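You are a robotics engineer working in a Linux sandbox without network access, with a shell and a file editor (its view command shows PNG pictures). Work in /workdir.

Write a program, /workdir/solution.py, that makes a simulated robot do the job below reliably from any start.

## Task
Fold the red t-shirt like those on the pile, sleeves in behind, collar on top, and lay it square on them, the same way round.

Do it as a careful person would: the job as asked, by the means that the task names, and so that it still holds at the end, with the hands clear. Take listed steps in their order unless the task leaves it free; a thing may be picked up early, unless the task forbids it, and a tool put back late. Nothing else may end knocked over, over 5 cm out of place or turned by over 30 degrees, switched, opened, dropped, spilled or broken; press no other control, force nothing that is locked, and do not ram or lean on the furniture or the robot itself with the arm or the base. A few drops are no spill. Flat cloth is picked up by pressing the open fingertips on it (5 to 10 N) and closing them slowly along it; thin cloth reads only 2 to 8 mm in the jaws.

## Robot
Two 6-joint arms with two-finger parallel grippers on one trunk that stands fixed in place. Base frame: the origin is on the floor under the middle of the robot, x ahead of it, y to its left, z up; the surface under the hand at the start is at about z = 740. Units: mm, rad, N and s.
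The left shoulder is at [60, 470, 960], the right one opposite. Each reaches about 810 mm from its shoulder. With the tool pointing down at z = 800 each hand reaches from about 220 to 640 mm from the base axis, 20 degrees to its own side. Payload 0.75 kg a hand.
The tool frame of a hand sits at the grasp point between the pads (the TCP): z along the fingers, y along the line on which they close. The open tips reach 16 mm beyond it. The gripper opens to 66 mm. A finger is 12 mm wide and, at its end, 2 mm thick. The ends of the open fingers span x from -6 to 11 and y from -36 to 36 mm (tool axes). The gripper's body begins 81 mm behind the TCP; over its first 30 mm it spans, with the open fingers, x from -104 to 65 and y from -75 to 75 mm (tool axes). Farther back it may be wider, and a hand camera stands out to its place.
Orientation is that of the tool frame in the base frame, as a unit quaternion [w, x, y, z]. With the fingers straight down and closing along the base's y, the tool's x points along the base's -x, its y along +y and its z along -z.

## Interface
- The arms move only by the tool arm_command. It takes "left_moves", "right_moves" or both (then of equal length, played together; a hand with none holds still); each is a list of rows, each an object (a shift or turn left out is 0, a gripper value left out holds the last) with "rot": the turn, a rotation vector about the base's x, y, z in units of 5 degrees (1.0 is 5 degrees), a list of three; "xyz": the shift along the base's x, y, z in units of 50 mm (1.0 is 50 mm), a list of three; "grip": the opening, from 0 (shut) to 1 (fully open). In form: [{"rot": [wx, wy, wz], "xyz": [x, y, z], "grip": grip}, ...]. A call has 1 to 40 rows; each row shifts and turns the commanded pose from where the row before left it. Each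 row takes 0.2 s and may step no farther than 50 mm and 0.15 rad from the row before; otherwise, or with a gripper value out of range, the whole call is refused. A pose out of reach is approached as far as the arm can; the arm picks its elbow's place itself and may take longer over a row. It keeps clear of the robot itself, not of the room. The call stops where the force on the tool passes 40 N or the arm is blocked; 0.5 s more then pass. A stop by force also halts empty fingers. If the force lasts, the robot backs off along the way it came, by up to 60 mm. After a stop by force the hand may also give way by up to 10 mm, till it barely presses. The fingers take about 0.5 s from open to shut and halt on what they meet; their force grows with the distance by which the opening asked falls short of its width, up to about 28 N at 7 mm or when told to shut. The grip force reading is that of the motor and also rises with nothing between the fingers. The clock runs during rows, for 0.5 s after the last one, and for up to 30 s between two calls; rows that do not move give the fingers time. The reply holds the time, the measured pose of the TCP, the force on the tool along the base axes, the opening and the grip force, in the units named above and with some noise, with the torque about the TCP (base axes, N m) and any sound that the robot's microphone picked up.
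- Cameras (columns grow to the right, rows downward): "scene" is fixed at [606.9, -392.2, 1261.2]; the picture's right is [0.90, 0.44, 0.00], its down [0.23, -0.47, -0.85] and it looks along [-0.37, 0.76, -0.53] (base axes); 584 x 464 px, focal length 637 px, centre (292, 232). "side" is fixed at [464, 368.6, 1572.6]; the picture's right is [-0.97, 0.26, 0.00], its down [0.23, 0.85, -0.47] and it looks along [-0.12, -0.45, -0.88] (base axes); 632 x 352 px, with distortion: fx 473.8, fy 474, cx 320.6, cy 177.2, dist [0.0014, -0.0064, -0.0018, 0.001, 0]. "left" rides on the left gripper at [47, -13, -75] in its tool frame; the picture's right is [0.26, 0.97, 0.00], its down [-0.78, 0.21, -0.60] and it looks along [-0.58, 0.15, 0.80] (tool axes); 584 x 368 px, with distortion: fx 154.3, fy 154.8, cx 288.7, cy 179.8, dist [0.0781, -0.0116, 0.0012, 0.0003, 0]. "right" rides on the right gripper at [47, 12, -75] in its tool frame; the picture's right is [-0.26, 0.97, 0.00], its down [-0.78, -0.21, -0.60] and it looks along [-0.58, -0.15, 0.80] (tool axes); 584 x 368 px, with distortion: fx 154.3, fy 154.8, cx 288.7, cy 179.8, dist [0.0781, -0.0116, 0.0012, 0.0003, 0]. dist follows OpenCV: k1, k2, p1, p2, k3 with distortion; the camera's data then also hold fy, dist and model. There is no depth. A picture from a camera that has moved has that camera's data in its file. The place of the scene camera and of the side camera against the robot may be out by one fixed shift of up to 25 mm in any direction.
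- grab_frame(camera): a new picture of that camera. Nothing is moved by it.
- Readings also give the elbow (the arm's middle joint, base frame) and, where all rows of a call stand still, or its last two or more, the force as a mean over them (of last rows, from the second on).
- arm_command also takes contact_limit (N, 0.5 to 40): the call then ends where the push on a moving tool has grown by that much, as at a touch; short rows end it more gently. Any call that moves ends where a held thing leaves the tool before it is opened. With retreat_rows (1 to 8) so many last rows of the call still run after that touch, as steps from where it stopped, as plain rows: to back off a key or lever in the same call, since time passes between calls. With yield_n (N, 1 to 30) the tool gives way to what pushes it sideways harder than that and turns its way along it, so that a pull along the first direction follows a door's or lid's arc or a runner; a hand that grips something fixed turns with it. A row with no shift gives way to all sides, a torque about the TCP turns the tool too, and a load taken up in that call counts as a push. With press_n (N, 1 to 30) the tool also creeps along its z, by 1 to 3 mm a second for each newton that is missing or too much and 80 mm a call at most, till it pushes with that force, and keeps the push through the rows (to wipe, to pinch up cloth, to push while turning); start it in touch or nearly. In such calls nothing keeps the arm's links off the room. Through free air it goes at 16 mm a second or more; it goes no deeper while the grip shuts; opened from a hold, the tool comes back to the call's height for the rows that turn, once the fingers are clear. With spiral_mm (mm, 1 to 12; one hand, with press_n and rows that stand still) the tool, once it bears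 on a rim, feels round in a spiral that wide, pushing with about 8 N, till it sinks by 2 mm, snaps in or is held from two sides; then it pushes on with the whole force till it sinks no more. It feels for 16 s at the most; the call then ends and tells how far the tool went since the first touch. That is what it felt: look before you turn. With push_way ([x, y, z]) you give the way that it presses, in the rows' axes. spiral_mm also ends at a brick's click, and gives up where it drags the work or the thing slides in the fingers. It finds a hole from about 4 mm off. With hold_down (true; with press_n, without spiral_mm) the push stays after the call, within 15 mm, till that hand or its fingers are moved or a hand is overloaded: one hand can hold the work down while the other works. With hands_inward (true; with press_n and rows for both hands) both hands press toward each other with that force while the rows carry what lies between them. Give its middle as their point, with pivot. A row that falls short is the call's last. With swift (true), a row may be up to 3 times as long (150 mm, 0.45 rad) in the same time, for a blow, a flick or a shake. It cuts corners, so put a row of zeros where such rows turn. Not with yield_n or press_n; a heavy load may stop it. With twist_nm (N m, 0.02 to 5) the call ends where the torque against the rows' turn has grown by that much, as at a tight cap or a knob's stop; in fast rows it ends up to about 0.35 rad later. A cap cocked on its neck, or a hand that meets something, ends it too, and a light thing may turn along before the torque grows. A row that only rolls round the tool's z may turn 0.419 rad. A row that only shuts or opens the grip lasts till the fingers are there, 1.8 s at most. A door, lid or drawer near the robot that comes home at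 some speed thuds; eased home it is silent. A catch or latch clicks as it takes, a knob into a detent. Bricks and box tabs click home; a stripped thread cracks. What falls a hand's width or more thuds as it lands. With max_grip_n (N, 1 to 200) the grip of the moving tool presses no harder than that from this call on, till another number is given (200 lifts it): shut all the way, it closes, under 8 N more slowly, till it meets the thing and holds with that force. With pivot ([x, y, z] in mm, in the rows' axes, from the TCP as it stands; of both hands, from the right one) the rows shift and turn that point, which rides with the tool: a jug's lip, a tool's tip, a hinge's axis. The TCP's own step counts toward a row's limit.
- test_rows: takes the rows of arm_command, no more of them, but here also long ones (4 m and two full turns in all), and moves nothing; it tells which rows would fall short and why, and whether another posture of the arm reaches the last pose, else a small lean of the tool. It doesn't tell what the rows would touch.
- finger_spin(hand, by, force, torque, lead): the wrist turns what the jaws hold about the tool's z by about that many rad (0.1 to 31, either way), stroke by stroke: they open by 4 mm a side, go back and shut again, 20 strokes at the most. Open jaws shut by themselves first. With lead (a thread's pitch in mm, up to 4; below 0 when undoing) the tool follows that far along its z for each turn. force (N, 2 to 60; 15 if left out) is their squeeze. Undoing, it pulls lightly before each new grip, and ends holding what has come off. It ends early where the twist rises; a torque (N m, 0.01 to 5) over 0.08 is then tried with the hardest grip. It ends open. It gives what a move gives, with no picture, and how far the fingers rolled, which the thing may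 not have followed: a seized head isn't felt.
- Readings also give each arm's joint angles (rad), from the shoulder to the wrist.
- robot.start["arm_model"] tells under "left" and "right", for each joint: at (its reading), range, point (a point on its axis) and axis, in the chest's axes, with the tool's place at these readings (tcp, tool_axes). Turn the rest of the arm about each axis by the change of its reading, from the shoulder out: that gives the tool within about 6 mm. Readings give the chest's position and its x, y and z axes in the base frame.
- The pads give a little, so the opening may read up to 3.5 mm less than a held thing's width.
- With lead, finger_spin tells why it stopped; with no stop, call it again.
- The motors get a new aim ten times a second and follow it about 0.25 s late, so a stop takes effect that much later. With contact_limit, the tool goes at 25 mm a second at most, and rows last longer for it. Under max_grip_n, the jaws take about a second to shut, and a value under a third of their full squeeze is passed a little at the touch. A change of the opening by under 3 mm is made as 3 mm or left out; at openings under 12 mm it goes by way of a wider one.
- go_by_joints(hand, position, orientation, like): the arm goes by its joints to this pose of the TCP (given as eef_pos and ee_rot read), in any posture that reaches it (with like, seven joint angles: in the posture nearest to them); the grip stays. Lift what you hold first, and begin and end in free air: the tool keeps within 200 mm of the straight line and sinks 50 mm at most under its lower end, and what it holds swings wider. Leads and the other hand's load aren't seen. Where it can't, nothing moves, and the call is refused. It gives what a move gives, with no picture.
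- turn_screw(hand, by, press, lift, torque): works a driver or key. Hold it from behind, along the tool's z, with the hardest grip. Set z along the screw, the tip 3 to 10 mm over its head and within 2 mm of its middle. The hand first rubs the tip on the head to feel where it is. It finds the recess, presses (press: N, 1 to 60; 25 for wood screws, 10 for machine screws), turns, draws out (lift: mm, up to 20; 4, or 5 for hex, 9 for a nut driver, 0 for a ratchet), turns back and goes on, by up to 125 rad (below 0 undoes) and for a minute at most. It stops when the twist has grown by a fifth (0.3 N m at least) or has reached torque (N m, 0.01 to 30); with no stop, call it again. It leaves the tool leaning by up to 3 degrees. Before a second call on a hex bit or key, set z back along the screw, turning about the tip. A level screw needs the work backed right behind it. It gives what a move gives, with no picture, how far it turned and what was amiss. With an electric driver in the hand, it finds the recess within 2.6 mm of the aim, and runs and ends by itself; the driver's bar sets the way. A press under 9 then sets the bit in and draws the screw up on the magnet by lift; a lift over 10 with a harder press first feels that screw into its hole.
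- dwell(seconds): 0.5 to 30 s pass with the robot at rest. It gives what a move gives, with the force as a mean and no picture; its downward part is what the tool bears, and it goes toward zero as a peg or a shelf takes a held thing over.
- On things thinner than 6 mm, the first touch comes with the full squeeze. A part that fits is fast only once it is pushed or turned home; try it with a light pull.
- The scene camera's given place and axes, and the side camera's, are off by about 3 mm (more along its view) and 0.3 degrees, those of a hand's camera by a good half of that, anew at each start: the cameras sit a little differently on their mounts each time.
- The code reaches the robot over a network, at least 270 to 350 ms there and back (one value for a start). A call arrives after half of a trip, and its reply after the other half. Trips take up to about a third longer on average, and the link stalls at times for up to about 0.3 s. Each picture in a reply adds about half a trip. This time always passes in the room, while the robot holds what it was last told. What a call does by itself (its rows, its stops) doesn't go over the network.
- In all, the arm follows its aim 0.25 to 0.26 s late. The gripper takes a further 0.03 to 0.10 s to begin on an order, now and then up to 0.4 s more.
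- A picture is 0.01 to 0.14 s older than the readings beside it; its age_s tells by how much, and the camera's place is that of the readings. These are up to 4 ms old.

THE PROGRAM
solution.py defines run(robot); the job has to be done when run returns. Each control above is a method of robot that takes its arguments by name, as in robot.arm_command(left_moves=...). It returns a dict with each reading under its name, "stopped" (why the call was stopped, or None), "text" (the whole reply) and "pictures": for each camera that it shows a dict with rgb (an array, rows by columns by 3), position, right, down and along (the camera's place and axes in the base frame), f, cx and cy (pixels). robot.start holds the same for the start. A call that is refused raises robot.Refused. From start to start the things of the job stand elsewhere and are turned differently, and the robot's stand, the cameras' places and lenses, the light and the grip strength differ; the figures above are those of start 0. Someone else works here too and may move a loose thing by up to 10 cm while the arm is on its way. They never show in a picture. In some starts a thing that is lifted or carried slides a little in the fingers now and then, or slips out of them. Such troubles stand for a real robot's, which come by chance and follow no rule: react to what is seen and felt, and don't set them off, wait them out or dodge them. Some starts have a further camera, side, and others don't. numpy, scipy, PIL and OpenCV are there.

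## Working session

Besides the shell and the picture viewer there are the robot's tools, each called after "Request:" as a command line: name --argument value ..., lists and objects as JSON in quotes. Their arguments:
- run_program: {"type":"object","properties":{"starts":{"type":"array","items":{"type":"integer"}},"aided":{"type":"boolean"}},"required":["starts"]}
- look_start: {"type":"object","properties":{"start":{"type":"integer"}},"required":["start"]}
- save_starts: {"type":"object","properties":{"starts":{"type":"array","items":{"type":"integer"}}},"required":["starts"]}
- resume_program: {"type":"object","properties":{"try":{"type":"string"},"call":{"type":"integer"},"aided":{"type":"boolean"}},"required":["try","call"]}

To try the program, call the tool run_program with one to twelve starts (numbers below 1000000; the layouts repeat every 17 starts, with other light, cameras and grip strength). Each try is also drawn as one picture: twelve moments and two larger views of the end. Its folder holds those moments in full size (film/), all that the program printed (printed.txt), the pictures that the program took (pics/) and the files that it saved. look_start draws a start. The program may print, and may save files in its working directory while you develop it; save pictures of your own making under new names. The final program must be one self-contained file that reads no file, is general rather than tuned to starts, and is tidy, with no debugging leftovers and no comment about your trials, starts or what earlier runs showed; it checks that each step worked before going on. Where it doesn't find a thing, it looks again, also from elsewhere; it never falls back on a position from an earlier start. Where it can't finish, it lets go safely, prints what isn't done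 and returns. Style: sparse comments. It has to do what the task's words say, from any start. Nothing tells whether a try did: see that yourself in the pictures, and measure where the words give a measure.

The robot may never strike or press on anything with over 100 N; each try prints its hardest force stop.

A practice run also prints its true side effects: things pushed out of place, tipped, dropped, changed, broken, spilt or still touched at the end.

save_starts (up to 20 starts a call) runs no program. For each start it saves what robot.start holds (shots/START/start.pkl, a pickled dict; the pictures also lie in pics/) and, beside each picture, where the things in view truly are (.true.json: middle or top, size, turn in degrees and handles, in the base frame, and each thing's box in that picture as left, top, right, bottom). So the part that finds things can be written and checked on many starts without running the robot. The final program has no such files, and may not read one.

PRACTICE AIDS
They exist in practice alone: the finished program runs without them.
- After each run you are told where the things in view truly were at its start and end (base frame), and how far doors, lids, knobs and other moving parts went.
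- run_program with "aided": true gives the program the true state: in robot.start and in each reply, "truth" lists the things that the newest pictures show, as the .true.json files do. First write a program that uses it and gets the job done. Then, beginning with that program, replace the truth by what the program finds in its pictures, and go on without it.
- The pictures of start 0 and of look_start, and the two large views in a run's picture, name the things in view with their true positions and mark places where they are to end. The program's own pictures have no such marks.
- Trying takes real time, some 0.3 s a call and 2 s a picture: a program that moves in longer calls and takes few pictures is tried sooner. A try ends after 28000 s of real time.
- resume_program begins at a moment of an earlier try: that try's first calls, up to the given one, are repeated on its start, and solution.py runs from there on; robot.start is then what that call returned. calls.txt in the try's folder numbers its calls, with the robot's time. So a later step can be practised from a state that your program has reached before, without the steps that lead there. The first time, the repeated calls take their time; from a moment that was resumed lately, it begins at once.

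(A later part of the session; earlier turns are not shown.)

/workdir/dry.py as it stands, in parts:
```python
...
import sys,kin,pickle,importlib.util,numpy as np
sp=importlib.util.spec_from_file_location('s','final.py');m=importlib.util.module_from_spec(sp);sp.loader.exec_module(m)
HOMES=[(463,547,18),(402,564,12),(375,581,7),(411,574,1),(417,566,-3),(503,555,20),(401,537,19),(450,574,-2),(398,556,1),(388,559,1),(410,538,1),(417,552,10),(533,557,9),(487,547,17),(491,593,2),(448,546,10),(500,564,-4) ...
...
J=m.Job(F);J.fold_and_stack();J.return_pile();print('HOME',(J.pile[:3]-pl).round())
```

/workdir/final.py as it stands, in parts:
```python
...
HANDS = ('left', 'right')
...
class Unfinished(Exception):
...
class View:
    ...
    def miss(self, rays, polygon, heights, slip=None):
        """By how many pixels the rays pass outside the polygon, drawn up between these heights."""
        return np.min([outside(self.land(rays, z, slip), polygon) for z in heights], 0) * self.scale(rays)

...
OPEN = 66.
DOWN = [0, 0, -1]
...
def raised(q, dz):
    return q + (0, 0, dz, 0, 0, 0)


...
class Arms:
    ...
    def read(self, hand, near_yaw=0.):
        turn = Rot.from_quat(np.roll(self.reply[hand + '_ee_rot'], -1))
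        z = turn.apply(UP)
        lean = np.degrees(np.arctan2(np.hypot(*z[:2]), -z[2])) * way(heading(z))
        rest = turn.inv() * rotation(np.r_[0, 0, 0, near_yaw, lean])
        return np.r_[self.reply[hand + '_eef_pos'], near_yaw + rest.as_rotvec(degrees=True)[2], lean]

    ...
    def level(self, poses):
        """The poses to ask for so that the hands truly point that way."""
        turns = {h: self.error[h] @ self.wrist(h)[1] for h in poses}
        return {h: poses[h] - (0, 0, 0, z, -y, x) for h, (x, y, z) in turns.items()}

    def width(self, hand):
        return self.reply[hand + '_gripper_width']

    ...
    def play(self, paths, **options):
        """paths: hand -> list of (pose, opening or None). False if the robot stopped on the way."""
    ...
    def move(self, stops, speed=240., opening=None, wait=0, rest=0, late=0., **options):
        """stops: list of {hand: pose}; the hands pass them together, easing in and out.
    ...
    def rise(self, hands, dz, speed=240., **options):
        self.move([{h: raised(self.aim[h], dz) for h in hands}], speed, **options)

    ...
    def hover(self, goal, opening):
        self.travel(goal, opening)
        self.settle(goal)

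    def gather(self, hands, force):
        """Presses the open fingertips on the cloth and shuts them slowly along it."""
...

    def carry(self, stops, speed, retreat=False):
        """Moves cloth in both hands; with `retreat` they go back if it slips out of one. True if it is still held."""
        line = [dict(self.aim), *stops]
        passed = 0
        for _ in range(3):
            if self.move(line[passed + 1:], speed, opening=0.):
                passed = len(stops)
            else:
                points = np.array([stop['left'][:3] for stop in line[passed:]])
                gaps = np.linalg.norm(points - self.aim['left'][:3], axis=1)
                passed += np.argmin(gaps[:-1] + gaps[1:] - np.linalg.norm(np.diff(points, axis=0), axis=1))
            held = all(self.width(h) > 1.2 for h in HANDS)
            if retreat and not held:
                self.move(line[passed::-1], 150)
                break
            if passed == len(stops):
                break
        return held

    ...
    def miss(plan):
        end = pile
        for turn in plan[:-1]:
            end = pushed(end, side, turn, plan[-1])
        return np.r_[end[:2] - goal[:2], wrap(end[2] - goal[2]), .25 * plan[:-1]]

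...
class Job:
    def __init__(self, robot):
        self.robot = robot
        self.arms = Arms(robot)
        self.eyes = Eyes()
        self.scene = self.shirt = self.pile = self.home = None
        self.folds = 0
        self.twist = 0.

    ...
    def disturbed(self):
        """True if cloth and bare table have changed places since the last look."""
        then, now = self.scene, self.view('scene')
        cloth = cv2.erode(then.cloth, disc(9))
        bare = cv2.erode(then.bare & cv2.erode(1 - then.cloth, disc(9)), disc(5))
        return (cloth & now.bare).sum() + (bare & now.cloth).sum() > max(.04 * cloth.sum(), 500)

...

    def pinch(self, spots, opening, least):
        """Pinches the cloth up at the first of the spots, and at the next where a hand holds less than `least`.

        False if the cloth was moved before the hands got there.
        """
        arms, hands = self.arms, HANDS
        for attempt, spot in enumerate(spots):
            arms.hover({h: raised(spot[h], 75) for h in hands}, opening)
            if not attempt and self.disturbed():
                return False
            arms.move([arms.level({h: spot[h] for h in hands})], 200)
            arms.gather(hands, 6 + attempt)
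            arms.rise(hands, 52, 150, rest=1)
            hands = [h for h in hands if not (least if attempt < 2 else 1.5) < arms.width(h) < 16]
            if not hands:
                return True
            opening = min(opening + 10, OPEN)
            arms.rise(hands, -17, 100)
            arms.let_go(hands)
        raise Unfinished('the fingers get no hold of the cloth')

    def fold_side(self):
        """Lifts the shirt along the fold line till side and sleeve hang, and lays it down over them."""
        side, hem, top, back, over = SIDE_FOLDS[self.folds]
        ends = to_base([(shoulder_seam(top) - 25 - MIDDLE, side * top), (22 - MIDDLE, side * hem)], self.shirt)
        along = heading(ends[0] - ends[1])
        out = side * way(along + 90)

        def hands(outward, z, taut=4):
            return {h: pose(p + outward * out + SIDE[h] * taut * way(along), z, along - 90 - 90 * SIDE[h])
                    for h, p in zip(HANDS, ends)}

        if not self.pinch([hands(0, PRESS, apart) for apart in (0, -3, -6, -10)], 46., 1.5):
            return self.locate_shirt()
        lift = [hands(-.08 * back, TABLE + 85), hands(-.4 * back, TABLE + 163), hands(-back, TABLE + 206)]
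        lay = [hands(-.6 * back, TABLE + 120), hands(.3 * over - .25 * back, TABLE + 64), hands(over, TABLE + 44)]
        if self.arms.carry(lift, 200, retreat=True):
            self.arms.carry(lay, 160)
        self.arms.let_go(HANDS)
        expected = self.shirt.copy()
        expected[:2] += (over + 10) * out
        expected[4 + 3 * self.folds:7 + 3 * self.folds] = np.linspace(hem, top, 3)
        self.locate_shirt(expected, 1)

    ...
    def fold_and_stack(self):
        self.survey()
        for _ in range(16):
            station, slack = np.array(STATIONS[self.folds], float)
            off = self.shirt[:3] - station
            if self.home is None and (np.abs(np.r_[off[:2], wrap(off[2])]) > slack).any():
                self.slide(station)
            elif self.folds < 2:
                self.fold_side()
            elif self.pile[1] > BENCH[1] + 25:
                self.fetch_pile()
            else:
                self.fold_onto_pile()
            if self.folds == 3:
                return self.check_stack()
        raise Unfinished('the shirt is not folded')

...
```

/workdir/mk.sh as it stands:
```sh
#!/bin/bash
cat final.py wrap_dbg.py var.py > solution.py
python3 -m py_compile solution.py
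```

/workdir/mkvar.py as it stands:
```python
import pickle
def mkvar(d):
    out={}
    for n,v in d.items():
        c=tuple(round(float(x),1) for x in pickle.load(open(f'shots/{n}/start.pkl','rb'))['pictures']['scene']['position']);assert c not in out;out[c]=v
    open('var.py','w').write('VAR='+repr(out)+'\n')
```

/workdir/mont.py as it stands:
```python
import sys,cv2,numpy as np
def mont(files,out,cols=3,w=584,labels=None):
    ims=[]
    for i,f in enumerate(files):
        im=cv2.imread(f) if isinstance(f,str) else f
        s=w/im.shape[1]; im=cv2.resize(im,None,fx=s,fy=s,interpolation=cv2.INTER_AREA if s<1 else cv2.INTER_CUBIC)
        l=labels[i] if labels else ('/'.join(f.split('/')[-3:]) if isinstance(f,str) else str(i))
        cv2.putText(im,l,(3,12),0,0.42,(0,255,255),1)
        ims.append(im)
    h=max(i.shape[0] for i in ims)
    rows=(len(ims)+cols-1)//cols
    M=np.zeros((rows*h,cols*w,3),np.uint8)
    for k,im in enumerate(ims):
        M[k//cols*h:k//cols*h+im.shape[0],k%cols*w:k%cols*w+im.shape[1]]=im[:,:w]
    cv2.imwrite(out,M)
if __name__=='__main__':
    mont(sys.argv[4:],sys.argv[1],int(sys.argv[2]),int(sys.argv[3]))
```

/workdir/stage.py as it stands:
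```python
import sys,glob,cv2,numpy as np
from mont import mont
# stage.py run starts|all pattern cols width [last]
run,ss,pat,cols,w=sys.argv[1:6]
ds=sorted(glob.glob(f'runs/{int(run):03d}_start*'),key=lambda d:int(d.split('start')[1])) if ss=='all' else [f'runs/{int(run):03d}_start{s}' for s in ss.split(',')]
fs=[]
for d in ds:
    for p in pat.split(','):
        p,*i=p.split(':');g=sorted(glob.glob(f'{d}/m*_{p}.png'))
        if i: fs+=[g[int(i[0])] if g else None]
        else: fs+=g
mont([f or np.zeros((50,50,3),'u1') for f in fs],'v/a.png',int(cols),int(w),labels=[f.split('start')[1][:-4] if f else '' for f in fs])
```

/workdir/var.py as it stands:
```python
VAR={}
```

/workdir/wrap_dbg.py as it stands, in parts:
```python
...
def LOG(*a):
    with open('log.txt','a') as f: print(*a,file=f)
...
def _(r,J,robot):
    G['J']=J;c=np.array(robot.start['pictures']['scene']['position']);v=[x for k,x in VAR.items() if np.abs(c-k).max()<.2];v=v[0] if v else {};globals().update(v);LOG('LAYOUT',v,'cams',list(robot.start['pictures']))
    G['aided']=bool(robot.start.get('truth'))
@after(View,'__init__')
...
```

```bash
cd /workdir && diff <(cat final_030.py wrap_dbg.py) runs/036_start170/solution.py | tail -70; ls runs/036_start170 runs/040_start203; sed -n 76,83p runs/040_start203/log.txt | cut -c1-300; grep HOME runs/040_start203/log.txt; grep -n 'PILE' runs/040_start189/log.txt runs/040_start214/log.txt | cut -c1-150
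```

```text
<     while f.f_code.co_name in('move','play','travel','carry','gather','rise','w'): f=f.f_back
<     s=f"  {f.f_code.co_name:12s} t={r['clock']} real={time.time()-T0:.0f} {r.get('stopped') or ''}"
<     for h in paths:
<         q=A.read(h,A.aim[h][3]);s+=f" | {h[0]} {q[:3]} e{(q-A.aim[h])[:3]} Fz {r[h+'_ft_force'][2]} w {r[h+'_gripper_width']} {r[h+'_finger_force']}"
<     x=r.get('text','').split('chest axes')[-1].split('\n',1)[1:]
<     LOG(s,*[t.replace('\n',' ')[:300] for t in x if t.strip() and not r.get('stopped')])
< def snap():
<     R=G['J'].robot
<     if not G['aided']: return
<     for t in R.grab_frame(camera='side' if 'side' in R.start['pictures'] else 'scene').get('truth') or []:
<         LOG('  TRUTH',{k:v for k,v in t.items() if k not in('box','size','tilt','foot_top_z')})
< def merged(views,polys,c,z,name,r=300,s=1.):
<     if views[0] is None: return
<     X,Y=np.meshgrid(np.arange(c[0]+r,c[0]-r,-s),np.arange(c[1]+r,c[1]-r,-s),indexing='ij');P=np.dstack([X,Y]).astype(float);acc=0;w=1e-9
<     for v in views:
<         k=v.sample(cv2.erode(cv2.dilate(v.cloth|v.bare,disc(5)),disc(7)),P,z)+1e-4*v.sample(np.ones_like(v.cloth),P,z)
<         k=(k*(abs(v.origin[2]-z)/np.linalg.norm(np.dstack([P,0*X+z])-v.origin,axis=2))**12*(1 if v.camera in HANDS else .3))[...,None];acc=acc+k*v.sample(v.rgb,P,z);w=w+k
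<     im=(acc/w).astype('u1')
<     for p in polys: cv2.polylines(im,[np.c_[(c[1]+r-p[:,1])/s,(c[0]+r-p[:,0])/s].astype('i4')],True,(0,255,0))
<     cv2.imwrite(f'm{NP[0]:02d}_{name}.png',im);NP[0]+=1
< @after(Eyes,'find_shirt')
< def _(r,E,views,guess,folds,*a):
<     merged(views,[shirt_outline(r[0],folds)],r[0],745,f'f{folds}',300,1.25);LOG('SHIRT','look',folds,r[0],np.round(r[1],2).tolist(),'table',E.table);snap()
< @after(Eyes,'find_pile')
< def _(r,E,views,guess,shirt):
<     out={};R=G['J'].robot
<     for c in ('side','scene'):
<         if c not in R.start['pictures'] or len(out)==2 or not G['aided']: continue
<         for t in R.grab_frame(camera=c).get('truth') or []:
<             if t['name'].startswith('folded'): out['top' if t['centre'][2]>762 else 'bot']=[*t['centre'][:2],t['yaw']+90]
<     LOG('PILE',r[0],np.round(r[1],2).tolist(),'truth',out,'stray',E.stray(views,r[0]) if shirt is None else '');G['V']=views
<     merged(views[:1],[pile_outline(r[0])],r[0],780,'pile',180,1.)
< @after(Eyes,'stray')
< def _(r,E,views,pile):
<     if sys._getframe(2).f_code.co_name=='check_stack': merged(views[:1],[pile_outline(pile)],pile,805,'end',180,.75);LOG('  trace_end stray',r);snap()
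< @after(Job,'disturbed')
< def _(r,J):
<     if r: LOG('DISTURBED')
< _shove=Job.shove
< def _sh(J,*a): LOG('PUSHED',pushed(J.pile,*a),np.round(a).tolist(),'twist',round(J.twist,1));return _shove(J,*a)
< Job.shove=_sh
< @after(Job,'return_pile')
< def _(r,J):
<     if J.home is None: return
<     LOG('HOME',J.home,J.pile[:3]-J.home,'ERR',J.arms.error);merged(G['V'][:1],[pile_outline(J.pile)],J.pile,805,'end',180,.75);LOG('  trace_end');snap()
< @after(Unfinished,'__init__')
< def _(r,e,*a): LOG('NOT DONE',*a)
---
> def run(robot):
>     arms = Arms(robot)
>     arms.aim = {'left': arms.read('left', 92), 'right': arms.read('right', -88)}
>     robot.dwell(seconds=DWELL)
>     turn = arms.aim['left'][3] - 90
>     def hands(p, z, turn, lean, apart=50):
>         yaws = {'left': turn + 90, 'right': max(turn, 2) - 90}
>         poses = {h: pose(p + SIDE[h] * apart * way(turn + 90), z - 15, yaws[h],
>                          lean * way(turn) - SIDE[h] * 19 * way(turn + 90)) for h in HANDS}
>         return {h: by_fingertips(in_reach(h, q)) for h, q in poses.items()}
>     t = hands(np.array([518., 182]), PILE_TOP + 263, turn, 25)
>     off = np.mean([arms.aim[h][:2] - t[h][:2] for h in HANDS], 0)
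>     pile = np.r_[np.array([518., 182]) + off - 156 * way(turn), turn]
>     for path, speed in PLAN:
>         arms.move([hands(to_base((u, 0), pile), PILE_TOP + z, turn, lean, *a) for u, z, lean, *a in path], speed, opening=0.)
>     arms.let_go(HANDS)
>     arms.travel({'left': pose(pile[:2] + (-10, 15), 1050, -90), 'right': LOOKS[0]['right']}, 0., 3)
>     for c in ('scene', 'left'):
>         robot.grab_frame(camera=c)
> W = [(u, z, lean) for u, v, z, lean in LAY[1:]]
> DWELL = 1.
> PLAN=[(W,80)]
runs/036_start170:
calls.txt
film
film.png
pics
printed.txt
solution.py

runs/040_start203:
calls.txt
film
film.png
log.txt
m00_f0.png
m01_pile.png
m02_f0.png
m03_f1.png
m04_f2.png
m05_f2.png
m06_pile.png
m07_pile.png
m08_pile.png
m09_pile.png
m10_pile.png
m11_pile.png
m12_pile.png
m13_f2.png
m14_pile.png
m15_end.png
m16_pile.png
m17_pile.png
m18_pile.png
m19_pile.png
m20_pile.png
m21_pile.png
m22_pile.png
m23_end.png
pics
printed.txt
solution.py
  shove        t=207.9 real=686  | l [325.4 406.3 765.7] e[ 1.1 -0.5 -0.1] Fz 1.4 w 66.0 0.1
  shove        t=211.0 real=691  | l [331.  294.1 765.5] e[-4.5  4.9 -3.3] Fz 1.5 w 66.0 0.0
  shove        t=213.3 real=694  | l [326.5 312.9 866.4] e[ -7.1   3.8 -12.4] Fz -3.8 w 66.0 0.1
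  shoot        t=216.7 real=697  | l [ 332.   198.6 1159.5] e[ 0.3  1.6 -5.5] Fz -4.9 w 0.0 15.6 | r [ 397.5 -245.6 1123. ] e[-2.5  4.4 -7. ] Fz -0.7 w 0.0 15.0
PILE [351.1 183.9   0.8 222.3 207.8] [0.98, 1.0, 0.0] truth {} stray 
  shoot        t=221.6 real=705  | l [ 427.5  421.3 1124.5] e[-2.5  1.3 -5.5] Fz -4.4 w 0.0 16.0 | r [ 397.5 -245.6 1123. ] e[-2.5  4.4 -7. ] Fz -1.0 w 0.0 15.8
SHIRT look 2 [437.8 -69.2  -6.8   9.3  96.9  94.3  97.4 109.3  91.2  89.9] [0.97, 0.98, 0.0] table [ 181.3  873.5 -198.7  742.1   -0. ]
  hover        t=229.2 real=717  | l [444.2  -6.1 816.1] e[ -3.4   6.9 -11. ] Fz 1.0 w 60.4 0.0 | r [ 427.3 -120.9  824.1] e[-7.   1.7 -3. ] Fz 1.9 w 59.6 0.0
HOME [481.4 561.   -5.6] [-15.8  -7.7   2.9] ERR {'left': array([-3.2, -0.1,  3.2]), 'right': array([-0.7, -0.7,  2. ])}
runs/040_start189/log.txt:5:PILE [377.3 579.6   4.5 225.4 205.9] [0.93, 0.98, 0.0] truth {} stray 
runs/040_start189/log.txt:39:PILE [376.3 580.7   4.9 222.8 207. ] [0.95, 0.97, 0.0] truth {} stray 
runs/040_start189/log.txt:45:PILE [371.8 448.1   4.3 223.6 208.3] [0.96, 0.97, 0.0] truth {} stray 
runs/040_start189/log.txt:52:PILE [352.4 358.3  -4.4 223.7 210.5] [0.96, 0.98, 0.0] truth {} stray 
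runs/040_start189/log.txt:59:PILE [343.4 268.7  -5.1 223.9 209.3] [0.97, 0.98, 0.0] truth {} stray 
runs/040_start189/log.txt:66:PILE [353.1 182.8   2.7 225.9 208.7] [0.97, 0.98, 0.0] truth {} stray 
runs/040_start189/log.txt:78:PILE [354.3 180.6   2.4 238.3 211.6] [0.97, 0.99, 0.0] truth {} stray 11.75
runs/040_start189/log.txt:81:PILE [354.2 180.7   2.5 238.3 211.6] [0.98, 1.0, 0.0] truth {} stray 13.25
runs/040_start189/log.txt:88:PILE [366.9 274.8  -3.5 240.1 208. ] [0.99, 0.99, 0.0] truth {} stray 7.25
runs/040_start189/log.txt:95:PILE [377.6 371.   -4.5 237.8 208.1] [0.98, 0.99, 0.0] truth {} stray 0.0
runs/040_start189/log.txt:102:PILE [386.3 467.8  -3.3 236.  208.1] [0.99, 0.99, 0.0] truth {} stray 0.0
runs/040_start189/log.txt:109:PILE [383.7 574.4   2.8 234.6 207.2] [0.99, 0.99, 0.0] truth {} stray 0.0
runs/040_start214/log.txt:5:PILE [410.5 537.   -0.2 223.7 207. ] [0.97, 0.99, 0.0] truth {} stray 
runs/040_start214/log.txt:39:PILE [409.5 537.4  -0.4 222.4 206. ] [0.97, 0.99, 0.0] truth {} stray 
runs/040_start214/log.txt:45:PILE [406.6 454.7  -0.3 222.6 206.8] [0.97, 1.0, 0.0] truth {} stray 
runs/040_start214/log.txt:52:PILE [352.  367.2 -19.  223.6 206.1] [0.95, 0.99, 0.0] truth {} stray 
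runs/040_start214/log.txt:59:PILE [324.6 272.2 -20.9 222.8 203. ] [0.98, 1.0, 0.25] truth {} stray 
runs/040_start214/log.txt:66:PILE [342.6 183.2  -1.1 223.6 203.8] [0.97, 0.99, 0.0] truth {} stray 
runs/040_start214/log.txt:78:PILE [344.8 184.4  -0.5 236.1 204.9] [0.97, 1.0, 7.5] truth {} stray 11.75
runs/040_start214/log.txt:81:PILE [344.6 184.   -0.7 236.4 205.5] [0.97, 1.0, 6.75] truth {} stray 9.25
runs/040_start214/log.txt:88:PILE [368.9 275.3 -10.7 236.5 206.1] [0.95, 0.99, 4.5] truth {} stray 16.5
runs/040_start214/log.txt:95:PILE [396.  364.3 -14.1 236.3 206.8] [0.95, 0.99, 5.0] truth {} stray 0.0
runs/040_start214/log.txt:102:PILE [418.7 452.  -13.1 236.4 207.2] [0.96, 1.0, 6.5] truth {} stray 0.0
runs/040_start214/log.txt:109:PILE [425.9 532.8  -1.  236.5 206.4] [0.99, 1.0, 7.25] truth {} stray 0.0
```

```bash
cd /workdir && python3 stage.py 40 all f2:-1,end:0 3 500 && python3 -c "print(1)"
```

```text
1
```

View /workdir/v/a.png

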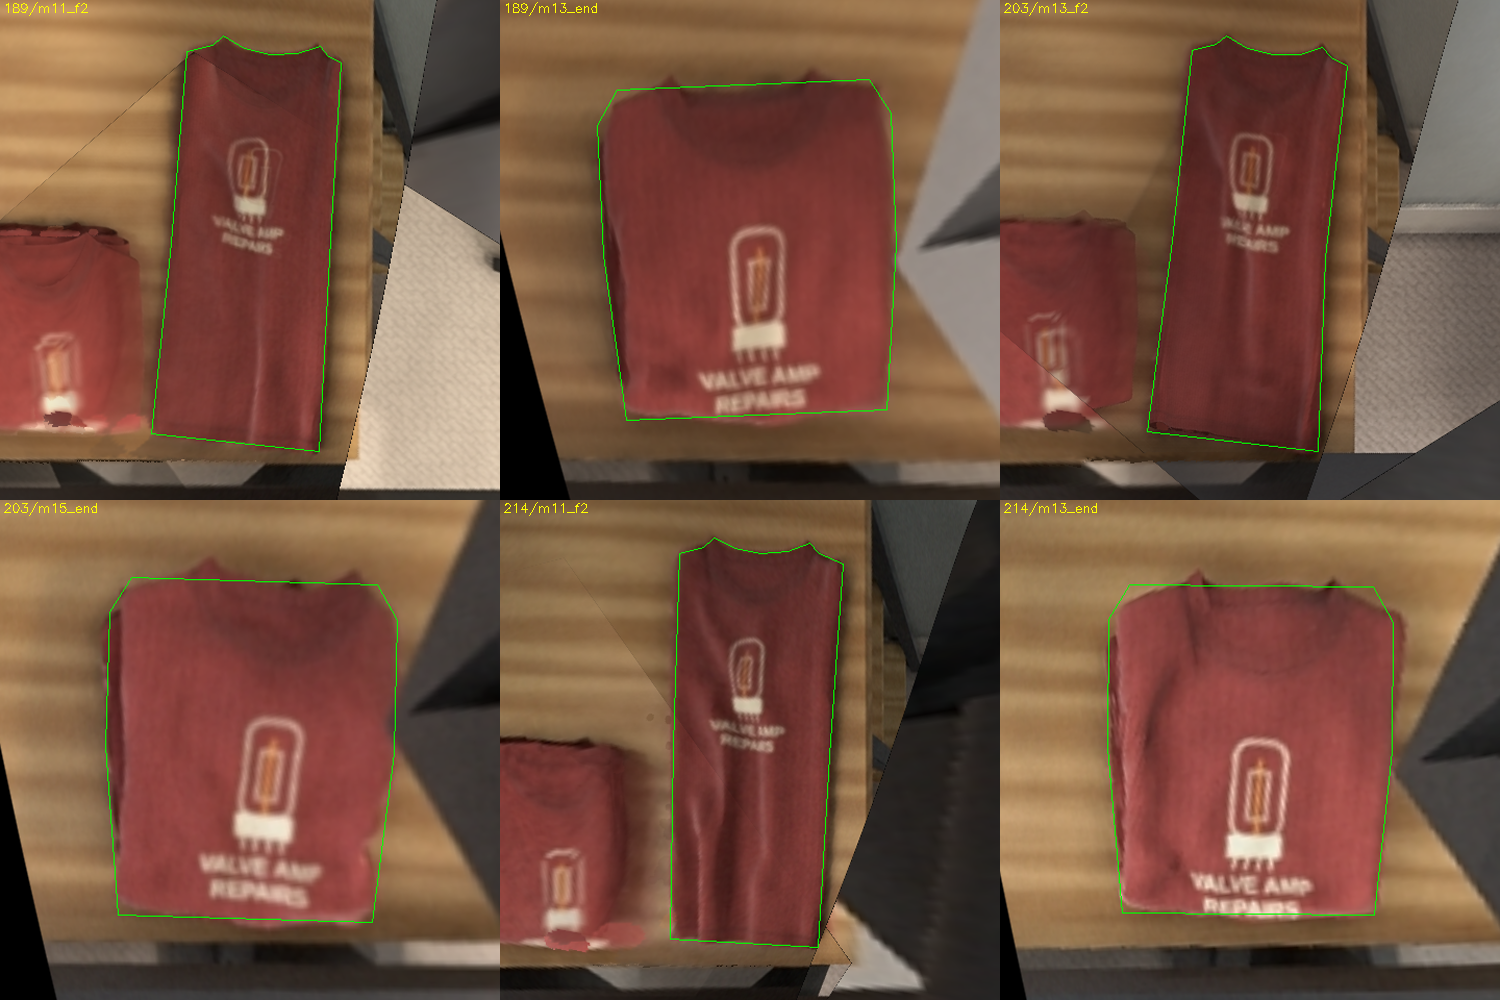

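```bash
cd /workdir && cat > cnt.py <<'E'
import glob
for d in sorted(glob.glob('runs/03[0189]_*')):
    L=[l.split() for l in open(d+'/calls.txt') if l.strip()]
    runs=[];n=0
    for l in L:
        if l[3]=='grab_frame':
            if n>5: runs.append(n)
            n=0
        else: n+=1
    print(d[5:],runs)
E
python3 cnt.py; grep -h -A1 'pinch' runs/02*/log.txt 2>/dev/null | grep -c let_go; grep -l . runs/0*/log.txt | wc -l
```

```text
030_start137 [8, 8, 16]
030_start138 [8, 8, 9]
030_start139 [8, 8, 9]
030_start140 [8, 8, 9]
030_start141 [8, 8, 9]
030_start142 [8, 8, 9]
030_start143 [8, 8, 9]
030_start144 [8, 8, 9]
030_start145 [8, 8, 9]
030_start146 [9, 8, 9]
030_start147 [8, 8, 10]
030_start153 [8, 8, 9]
031_start148 [8, 8, 9]
031_start149 [8, 8, 9]
031_start150 [8, 8, 9]
031_start151 [9, 8, 9]
031_start152 [8, 8, 9]
031_start154 [9, 8, 9]
031_start157 [8, 8, 9]
031_start158 [8, 8, 9]
031_start170 [8, 8, 9]
031_start174 [8, 8, 9]
031_start177 [8, 8, 9]
031_start187 [8, 8, 10]
038_start188 [8, 8, 9]
038_start191 [8, 8, 9]
038_start194 [8, 8, 9]
038_start195 [8, 8, 9]
038_start196 [8, 8, 9]
038_start197 [8, 8, 9]
038_start198 [8, 8, 9]
038_start199 [8, 8, 9]
038_start200 [9, 8, 10]
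038_start201 [8, 8, 9]
038_start204 [8, 8, 9]
038_start208 [9, 8, 9]
039_start189 [8, 9, 10]
039_start190 [8, 9, 10]
039_start192 [8, 8, 10]
039_start193 [8, 8, 9]
039_start202 [8, 8, 10]
039_start203 [8, 8, 17]
039_start205 [8, 8, 10]
039_start212 [8, 8, 10]
039_start214 [8, 8, 10]
039_start215 [8, 8, 9]
039_start221 [8, 8, 10]
039_start225 [8, 8, 10]
6
241
```

```bash
cd /workdir && python3 - <<'E'
s=open('final_039.py').read()
def rep(a,b):
    global s
    assert s.count(a)==1,a
    s=s.replace(a,b)
rep('''    def carry(self, stops''','''    def spread(self, opening):
        """Opens the pressed fingertips slowly, which draws the gathered cloth flat again."""
        steps = [None, None, *np.linspace(0, opening, int(opening / 7) + 2)[2:], opening]
        self.play({h: [(raised(self.aim[h], -.2 * k), w) for k, w in enumerate(steps, 1)] for h in HANDS},
                  press_n=6, push_way=DOWN)

    def carry(self, stops''')
a=s.index('    def pinch(self, spots');b=s.index('    def fold_side(self)')
s=s[:a]+'''    def pinch(self, spots, opening, least):
        """Pinches the cloth up with both hands, at the next of the spots after each miss.

        False if the cloth was moved before they got there, or if a hand holds less than `least`.
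        """
        if self.misses == len(spots):
            raise Unfinished('the fingers get no hold of the cloth')
        arms, spot = self.arms, spots[self.misses]
        opening = min(opening + 3 * self.misses, OPEN)
        arms.hover({h: raised(spot[h], 75) for h in HANDS}, opening)
        if self.disturbed():
            return False
        arms.move([arms.level(spot)], 200)
        arms.gather(HANDS, 6 + self.misses)
        pressed = dict(arms.aim)
        arms.rise(HANDS, 52, 150, rest=1)
        if all((least if self.misses < 2 else 1.5) < arms.width(h) < 16 for h in HANDS):
            self.misses = 0
            return True
        self.misses += 1
        arms.move([pressed], 100)
        arms.spread(opening)
        arms.rise(HANDS, 90, 200)
        return False

'''+s[b:]
rep('''        self.folds = 0
''','''        self.folds = self.misses = 0
''')
rep('for _ in range(16):','for _ in range(20):')
open('final.py','w').write(s)
E
cat >> wrap_dbg.py <<'E'
FORCE=()
_pinch=Job.pinch
def _p(J,spots,opening,least):
    if J.folds in FORCE and not J.misses and ('forced',J.folds) not in G:
        G['forced',J.folds]=1;least=99;LOG('FORCED MISS',J.folds)
    if J.folds==2:
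        import pickle
        pickle.dump(dict(mounts=J.eyes.mounts,table=J.eyes.table,shirt=J.shirt,pile=J.pile,home=J.home,twist=J.twist,aim=J.arms.aim,error=J.arms.error),open(f'state{J.misses}.pkl','wb'))
    return _pinch(J,spots,opening,least)
Job.pinch=_p
E
sed -i "s/    G\['aided'\]=bool(robot.start.get('truth'))/    G['aided']=False/" wrap_dbg.py; ls shots | tr '\n' ' '; cat dry.py | head -60
```

```text
0 1 10 11 12 13 14 15 16 2 3 4 5 51 55 57 6 62 65 67 68 7 72 74 79 8 82 85 9 "kinematic dry run with ideal perception"
import sys,kin,pickle,importlib.util,numpy as np
sp=importlib.util.spec_from_file_location('s','final.py');m=importlib.util.module_from_spec(sp);sp.loader.exec_module(m)
HOMES=[(463,547,18),(402,564,12),(375,581,7),(411,574,1),(417,566,-3),(503,555,20),(401,537,19),(450,574,-2),(398,556,1),(388,559,1),(410,538,1),(417,552,10),(533,557,9),(487,547,17),(491,593,2),(448,546,10),(500,564,-4)]
n=int(sys.argv[1]);st=pickle.load(open(f'shots/{n}/start.pkl','rb'));st['stopped']=None
for h in m.HANDS: st[h+'_gripper_width']=8.
F=kin.Fake(st);pl=np.array(HOMES[n%17],float)
m.View=lambda *a:None
F.grab_frame=lambda camera:{'pictures':{camera:None}}
S0=np.array(eval(sys.argv[2]) if len(sys.argv)>2 else [514,132,10.])
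E=m.Eyes;E.calibrate=lambda s,v:setattr(s,"table",np.array([185,873,-199,738,0.])) or True;E.register=lambda s,v:None
E.find_shirt=lambda s,v,g,f,t,r,p=None:(np.r_[S0,g[3:]] if p is None else g.copy(),(1,1,0))
E.find_pile=lambda s,v,g,sh:(np.r_[pl,230,205] if g is None else g,(1,1,0))
E.stray=lambda s,v,p:0;m.Job.disturbed=lambda s:False
J=m.Job(F);J.fold_and_stack();J.return_pile();print('HOME',(J.pile[:3]-pl).round())
```

Request:
save_starts --starts '[203,137,189,190,192,193,202,205,212,214,215,221]'

```text
shots/203: start.pkl, pics/000_scene.true.json, pics/000_right.true.json, pics/000_left.true.json, pics/000_side.true.json
shots/137: start.pkl, pics/000_scene.true.json, pics/000_right.true.json, pics/000_left.true.json, pics/000_side.true.json
shots/189: start.pkl, pics/000_scene.true.json, pics/000_right.true.json, pics/000_left.true.json, pics/000_side.true.json
shots/190: start.pkl, pics/000_scene.true.json, pics/000_right.true.json, pics/000_left.true.json, pics/000_side.true.json
shots/192: start.pkl, pics/000_scene.true.json, pics/000_right.true.json, pics/000_left.true.json, pics/000_side.true.json
shots/193: start.pkl, pics/000_scene.true.json, pics/000_right.true.json, pics/000_left.true.json, pics/000_side.true.json
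shots/202: start.pkl, pics/000_scene.true.json, pics/000_right.true.json, pics/000_left.true.json, pics/000_side.true.json
shots/205: start.pkl, pics/000_scene.true.json, pics/000_right.true.json, pics/000_left.true.json, pics/000_side.true.json
shots/212: start.pkl, pics/000_scene.true.json, pics/000_right.true.json, pics/000_left.true.json, pics/000_side.true.json
shots/214: start.pkl, pics/000_scene.true.json, pics/000_right.true.json, pics/000_left.true.json, pics/000_side.true.json
shots/215: start.pkl, pics/000_scene.true.json, pics/000_right.true.json, pics/000_left.true.json, pics/000_side.true.json
shots/221: start.pkl, pics/000_scene.true.json, pics/000_right.true.json, pics/000_left.true.json, pics/000_side.true.json
```

```bash
cd /workdir && python3 - <<'E'
from mkvar import mkvar
d={n:{'FORCE':(2,)} for n in (203,137,189,190,192,193,202,205,212)}
d[214]={'FORCE':(0,)};d[215]={'FORCE':(1,)};d[221]={'FORCE':(0,1)}
mkvar(d)
E
./mk.sh; for l in 0 12; do python3 dry.py $l | grep '!!!!\|short\|HOME'; done
```

```text
HOME [-10.  -3.  -8.]
HOME [-0.  1. -6.]
```

Request:
run_program --starts '[203,137,189,190,192,193,202,205,212,214,215,221]' --aided true

```text
start 203: the program ran to its end; ended at 407 s after 192 calls; force stops 0; side effects: none; picture: runs/042_start203/film.png
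truly, at the start (base frame, mm): red t-shirt middle [514.0, 132.0, 742.0], its own corners (two of the hem, then the upper outer ends) [[226.0, 266.0, 742.0], [290.0, -93.0, 743.0], [687.0, -116.0, 743.0], [591.0, 424.0, 743.0]], the middle of its top edge [734.0, 171.0, 742.0], 100% lying open; folded red t-shirt middle [500.0, 564.0, 771.0], turned -94.0 degrees; folded red t-shirt middle [509.0, 563.0, 750.0], turned -96.0 degrees
truly, at the end (base frame, mm): red t-shirt middle [471.0, 564.0, 797.0], its own corners (two of the hem, then the upper outer ends) [[570.0, 606.0, 787.0], [559.0, 532.0, 786.0], [538.0, 592.0, 805.0], [517.0, 549.0, 788.0]], the middle of its top edge [604.0, 540.0, 782.0], 28% lying open; folded red t-shirt middle [485.0, 559.0, 771.0], turned -96.0 degrees; folded red t-shirt middle [485.0, 554.0, 750.0], turned -97.0 degrees

start 137: the program ran to its end; ended at 326 s after 160 calls; force stops 0; side effects: none; picture: runs/042_start137/film.png
truly, at the start (base frame, mm): red t-shirt middle [514.0, 132.0, 742.0], its own corners (two of the hem, then the upper outer ends) [[226.0, 266.0, 742.0], [290.0, -93.0, 743.0], [687.0, -117.0, 743.0], [591.0, 424.0, 743.0]], the middle of its top edge [735.0, 170.0, 742.0], 100% lying open; folded red t-shirt middle [402.0, 564.0, 771.0], turned -78.0 degrees; folded red t-shirt middle [413.0, 577.0, 750.0], turned -81.0 degrees
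truly, at the end (base frame, mm): red t-shirt middle [409.0, 571.0, 797.0], its own corners (two of the hem, then the upper outer ends) [[513.0, 636.0, 786.0], [492.0, 586.0, 787.0], [474.0, 605.0, 801.0], [446.0, 584.0, 786.0]], the middle of its top edge [535.0, 587.0, 782.0], 28% lying open; folded red t-shirt middle [418.0, 568.0, 771.0], turned -79.0 degrees; folded red t-shirt middle [429.0, 576.0, 750.0], turned -80.0 degrees

start 189: the program ran to its end; ended at 344 s after 163 calls; force stops 0; side effects: none; picture: runs/042_start189/film.png
truly, at the start (base frame, mm): red t-shirt middle [514.0, 132.0, 742.0], its own corners (two of the hem, then the upper outer ends) [[226.0, 266.0, 742.0], [290.0, -93.0, 743.0], [687.0, -116.0, 743.0], [591.0, 424.0, 743.0]], the middle of its top edge [734.0, 171.0, 742.0], 100% lying open; folded red t-shirt middle [375.0, 581.0, 771.0], turned -83.0 degrees; folded red t-shirt middle [387.0, 591.0, 750.0], turned -86.0 degrees
truly, at the end (base frame, mm): red t-shirt middle [370.0, 581.0, 796.0], its own corners (two of the hem, then the upper outer ends) [[482.0, 651.0, 788.0], [482.0, 559.0, 797.0], [436.0, 613.0, 795.0], [409.0, 586.0, 794.0]], the middle of its top edge [495.0, 583.0, 784.0], 27% lying open; folded red t-shirt middle [380.0, 578.0, 771.0], turned -84.0 degrees; folded red t-shirt middle [391.0, 586.0, 750.0], turned -85.0 degrees

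start 190: the program ran to its end; ended at 339 s after 160 calls; force stops 0; side effects: none; picture: runs/042_start190/film.png
truly, at the start (base frame, mm): red t-shirt middle [514.0, 132.0, 742.0], its own corners (two of the hem, then the upper outer ends) [[226.0, 266.0, 742.0], [290.0, -93.0, 743.0], [687.0, -116.0, 743.0], [591.0, 424.0, 743.0]], the middle of its top edge [734.0, 171.0, 742.0], 100% lying open; folded red t-shirt middle [411.0, 574.0, 771.0], turned -89.0 degrees; folded red t-shirt middle [419.0, 578.0, 750.0], turned -92.0 degrees
truly, at the end (base frame, mm): red t-shirt middle [403.0, 566.0, 795.0], its own corners (two of the hem, then the upper outer ends) [[542.0, 607.0, 790.0], [516.0, 507.0, 793.0], [468.0, 581.0, 795.0], [425.0, 546.0, 807.0]], the middle of its top edge [521.0, 571.0, 795.0], 27% lying open; folded red t-shirt middle [413.0, 569.0, 771.0], turned -92.0 degrees; folded red t-shirt middle [420.0, 568.0, 750.0], turned -93.0 degrees

start 192: the program ran to its end; ended at 390 s after 192 calls; force stops 0; side effects: none; picture: runs/042_start192/film.png
truly, at the start (base frame, mm): red t-shirt middle [514.0, 132.0, 742.0], its own corners (two of the hem, then the upper outer ends) [[226.0, 266.0, 742.0], [290.0, -93.0, 743.0], [687.0, -117.0, 743.0], [591.0, 424.0, 743.0]], the middle of its top edge [735.0, 170.0, 742.0], 100% lying open; folded red t-shirt middle [503.0, 555.0, 771.0], turned -70.0 degrees; folded red t-shirt middle [511.0, 567.0, 750.0], turned -72.0 degrees
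truly, at the end (base frame, mm): red t-shirt middle [470.0, 558.0, 796.0], its own corners (two of the hem, then the upper outer ends) [[568.0, 659.0, 787.0], [601.0, 523.0, 797.0], [531.0, 602.0, 789.0], [520.0, 533.0, 799.0]], the middle of its top edge [584.0, 592.0, 785.0], 27% lying open; folded red t-shirt middle [484.0, 556.0, 771.0], turned -80.0 degrees; folded red t-shirt middle [497.0, 563.0, 750.0], turned -79.0 degrees

start 193: the program ran to its end; ended at 347 s after 161 calls; force stops 0; side effects: none; picture: runs/042_start193/film.png
truly, at the start (base frame, mm): red t-shirt middle [514.0, 132.0, 742.0], its own corners (two of the hem, then the upper outer ends) [[226.0, 266.0, 742.0], [290.0, -93.0, 743.0], [687.0, -117.0, 743.0], [591.0, 424.0, 743.0]], the middle of its top edge [735.0, 170.0, 742.0], 100% lying open; folded red t-shirt middle [401.0, 537.0, 771.0], turned -71.0 degrees; folded red t-shirt middle [410.0, 549.0, 750.0], turned -74.0 degrees
truly, at the end (base frame, mm): red t-shirt middle [407.0, 547.0, 797.0], its own corners (two of the hem, then the upper outer ends) [[509.0, 587.0, 787.0], [489.0, 542.0, 788.0], [470.0, 603.0, 795.0], [445.0, 551.0, 789.0]], the middle of its top edge [527.0, 589.0, 779.0], 27% lying open; folded red t-shirt middle [413.0, 548.0, 771.0], turned -79.0 degrees; folded red t-shirt middle [425.0, 556.0, 750.0], turned -79.0 degrees

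start 202: the program ran to its end; ended at 384 s after 177 calls; force stops 0; side effects: none; picture: runs/042_start202/film.png
truly, at the start (base frame, mm): red t-shirt middle [514.0, 132.0, 742.0], its own corners (two of the hem, then the upper outer ends) [[226.0, 266.0, 742.0], [290.0, -93.0, 743.0], [687.0, -116.0, 743.0], [591.0, 424.0, 743.0]], the middle of its top edge [734.0, 171.0, 742.0], 100% lying open; folded red t-shirt middle [448.0, 546.0, 771.0], turned -80.0 degrees
truly, at the end (base frame, mm): red t-shirt middle [466.0, 548.0, 797.0], its own corners (two of the hem, then the upper outer ends) [[595.0, 617.0, 797.0], [599.0, 531.0, 793.0], [517.0, 587.0, 803.0], [517.0, 546.0, 799.0]], the middle of its top edge [577.0, 559.0, 801.0], 26% lying open; folded red t-shirt middle [472.0, 549.0, 771.0], turned -82.0 degrees

start 205: the program ran to its end; ended at 345 s after 163 calls; force stops 0; side effects: none; picture: runs/042_start205/film.png
truly, at the start (base frame, mm): red t-shirt middle [514.0, 132.0, 742.0], its own corners (two of the hem, then the upper outer ends) [[226.0, 266.0, 742.0], [290.0, -93.0, 743.0], [687.0, -117.0, 743.0], [591.0, 424.0, 743.0]], the middle of its top edge [735.0, 170.0, 742.0], 100% lying open; folded red t-shirt middle [402.0, 564.0, 771.0], turned -78.0 degrees; folded red t-shirt middle [413.0, 577.0, 750.0], turned -81.0 degrees
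truly, at the end (base frame, mm): red t-shirt middle [405.0, 574.0, 797.0], its own corners (two of the hem, then the upper outer ends) [[501.0, 661.0, 789.0], [491.0, 577.0, 791.0], [463.0, 628.0, 795.0], [447.0, 576.0, 788.0]], the middle of its top edge [534.0, 586.0, 783.0], 27% lying open; folded red t-shirt middle [418.0, 571.0, 771.0], turned -80.0 degrees

start 212: the program ran to its end; ended at 331 s after 160 calls; force stops 0; side effects: none; picture: runs/042_start212/film.png
truly, at the start (base frame, mm): red t-shirt middle [514.0, 132.0, 742.0], its own corners (two of the hem, then the upper outer ends) [[226.0, 266.0, 742.0], [290.0, -93.0, 743.0], [687.0, -116.0, 743.0], [591.0, 424.0, 743.0]], the middle of its top edge [734.0, 171.0, 742.0], 100% lying open; folded red t-shirt middle [398.0, 556.0, 771.0], turned -89.0 degrees
truly, at the end (base frame, mm): red t-shirt middle [397.0, 560.0, 796.0], its own corners (two of the hem, then the upper outer ends) [[510.0, 598.0, 791.0], [485.0, 534.0, 787.0], [460.0, 589.0, 794.0], [457.0, 541.0, 796.0]], the middle of its top edge [524.0, 552.0, 782.0], 28% lying open; folded red t-shirt middle [407.0, 551.0, 771.0], turned -93.0 degrees; folded red t-shirt middle [416.0, 550.0, 750.0], turned -94.0 degrees

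start 214: the program ran to its end; ended at 334 s after 164 calls; force stops 0; side effects: none; picture: runs/042_start214/film.png
truly, at the start (base frame, mm): red t-shirt middle [514.0, 132.0, 742.0], its own corners (two of the hem, then the upper outer ends) [[226.0, 266.0, 742.0], [290.0, -93.0, 743.0], [687.0, -116.0, 743.0], [591.0, 424.0, 743.0]], the middle of its top edge [734.0, 171.0, 742.0], 100% lying open; folded red t-shirt middle [410.0, 538.0, 771.0], turned -89.0 degrees; folded red t-shirt middle [418.0, 542.0, 750.0], turned -92.0 degrees
truly, at the end (base frame, mm): red t-shirt middle [417.0, 548.0, 796.0], its own corners (two of the hem, then the upper outer ends) [[534.0, 628.0, 782.0], [514.0, 502.0, 791.0], [492.0, 544.0, 796.0], [478.0, 542.0, 787.0]], the middle of its top edge [541.0, 542.0, 776.0], 28% lying open; folded red t-shirt middle [416.0, 542.0, 771.0], turned -93.0 degrees; folded red t-shirt middle [426.0, 539.0, 750.0], turned -94.0 degrees

start 215: the program ran to its end; ended at 373 s after 180 calls; force stops 0; side effects: none; picture: runs/042_start215/film.png
truly, at the start (base frame, mm): red t-shirt middle [514.0, 132.0, 742.0], its own corners (two of the hem, then the upper outer ends) [[226.0, 266.0, 742.0], [290.0, -93.0, 743.0], [687.0, -116.0, 743.0], [591.0, 424.0, 743.0]], the middle of its top edge [734.0, 171.0, 742.0], 100% lying open; folded red t-shirt middle [417.0, 553.0, 771.0], turned -80.0 degrees; folded red t-shirt middle [428.0, 565.0, 750.0], turned -83.0 degrees
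truly, at the end (base frame, mm): red t-shirt middle [426.0, 546.0, 798.0], its own corners (two of the hem, then the upper outer ends) [[544.0, 656.0, 794.0], [562.0, 527.0, 790.0], [476.0, 600.0, 793.0], [472.0, 533.0, 798.0]], the middle of its top edge [542.0, 532.0, 802.0], 25% lying open; folded red t-shirt middle [435.0, 549.0, 771.0], turned -85.0 degrees; folded red t-shirt middle [445.0, 554.0, 750.0], turned -86.0 degrees

start 221: the program ran to its end; ended at 441 s after 225 calls; force stops 0; side effects: none; picture: runs/042_start221/film.png
truly, at the start (base frame, mm): red t-shirt middle [514.0, 132.0, 742.0], its own corners (two of the hem, then the upper outer ends) [[226.0, 266.0, 742.0], [290.0, -93.0, 743.0], [687.0, -116.0, 743.0], [591.0, 424.0, 743.0]], the middle of its top edge [734.0, 171.0, 742.0], 100% lying open; folded red t-shirt middle [463.0, 547.0, 771.0], turned -72.0 degrees; folded red t-shirt middle [472.0, 561.0, 750.0], turned -74.0 degrees
truly, at the end (base frame, mm): red t-shirt middle [478.0, 539.0, 797.0], its own corners (two of the hem, then the upper outer ends) [[536.0, 653.0, 793.0], [584.0, 554.0, 785.0], [547.0, 621.0, 785.0], [538.0, 533.0, 795.0]], the middle of its top edge [606.0, 556.0, 782.0], 26% lying open; folded red t-shirt middle [487.0, 542.0, 771.0], turned -73.0 degrees; folded red t-shirt middle [496.0, 549.0, 750.0], turned -74.0 degrees
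```

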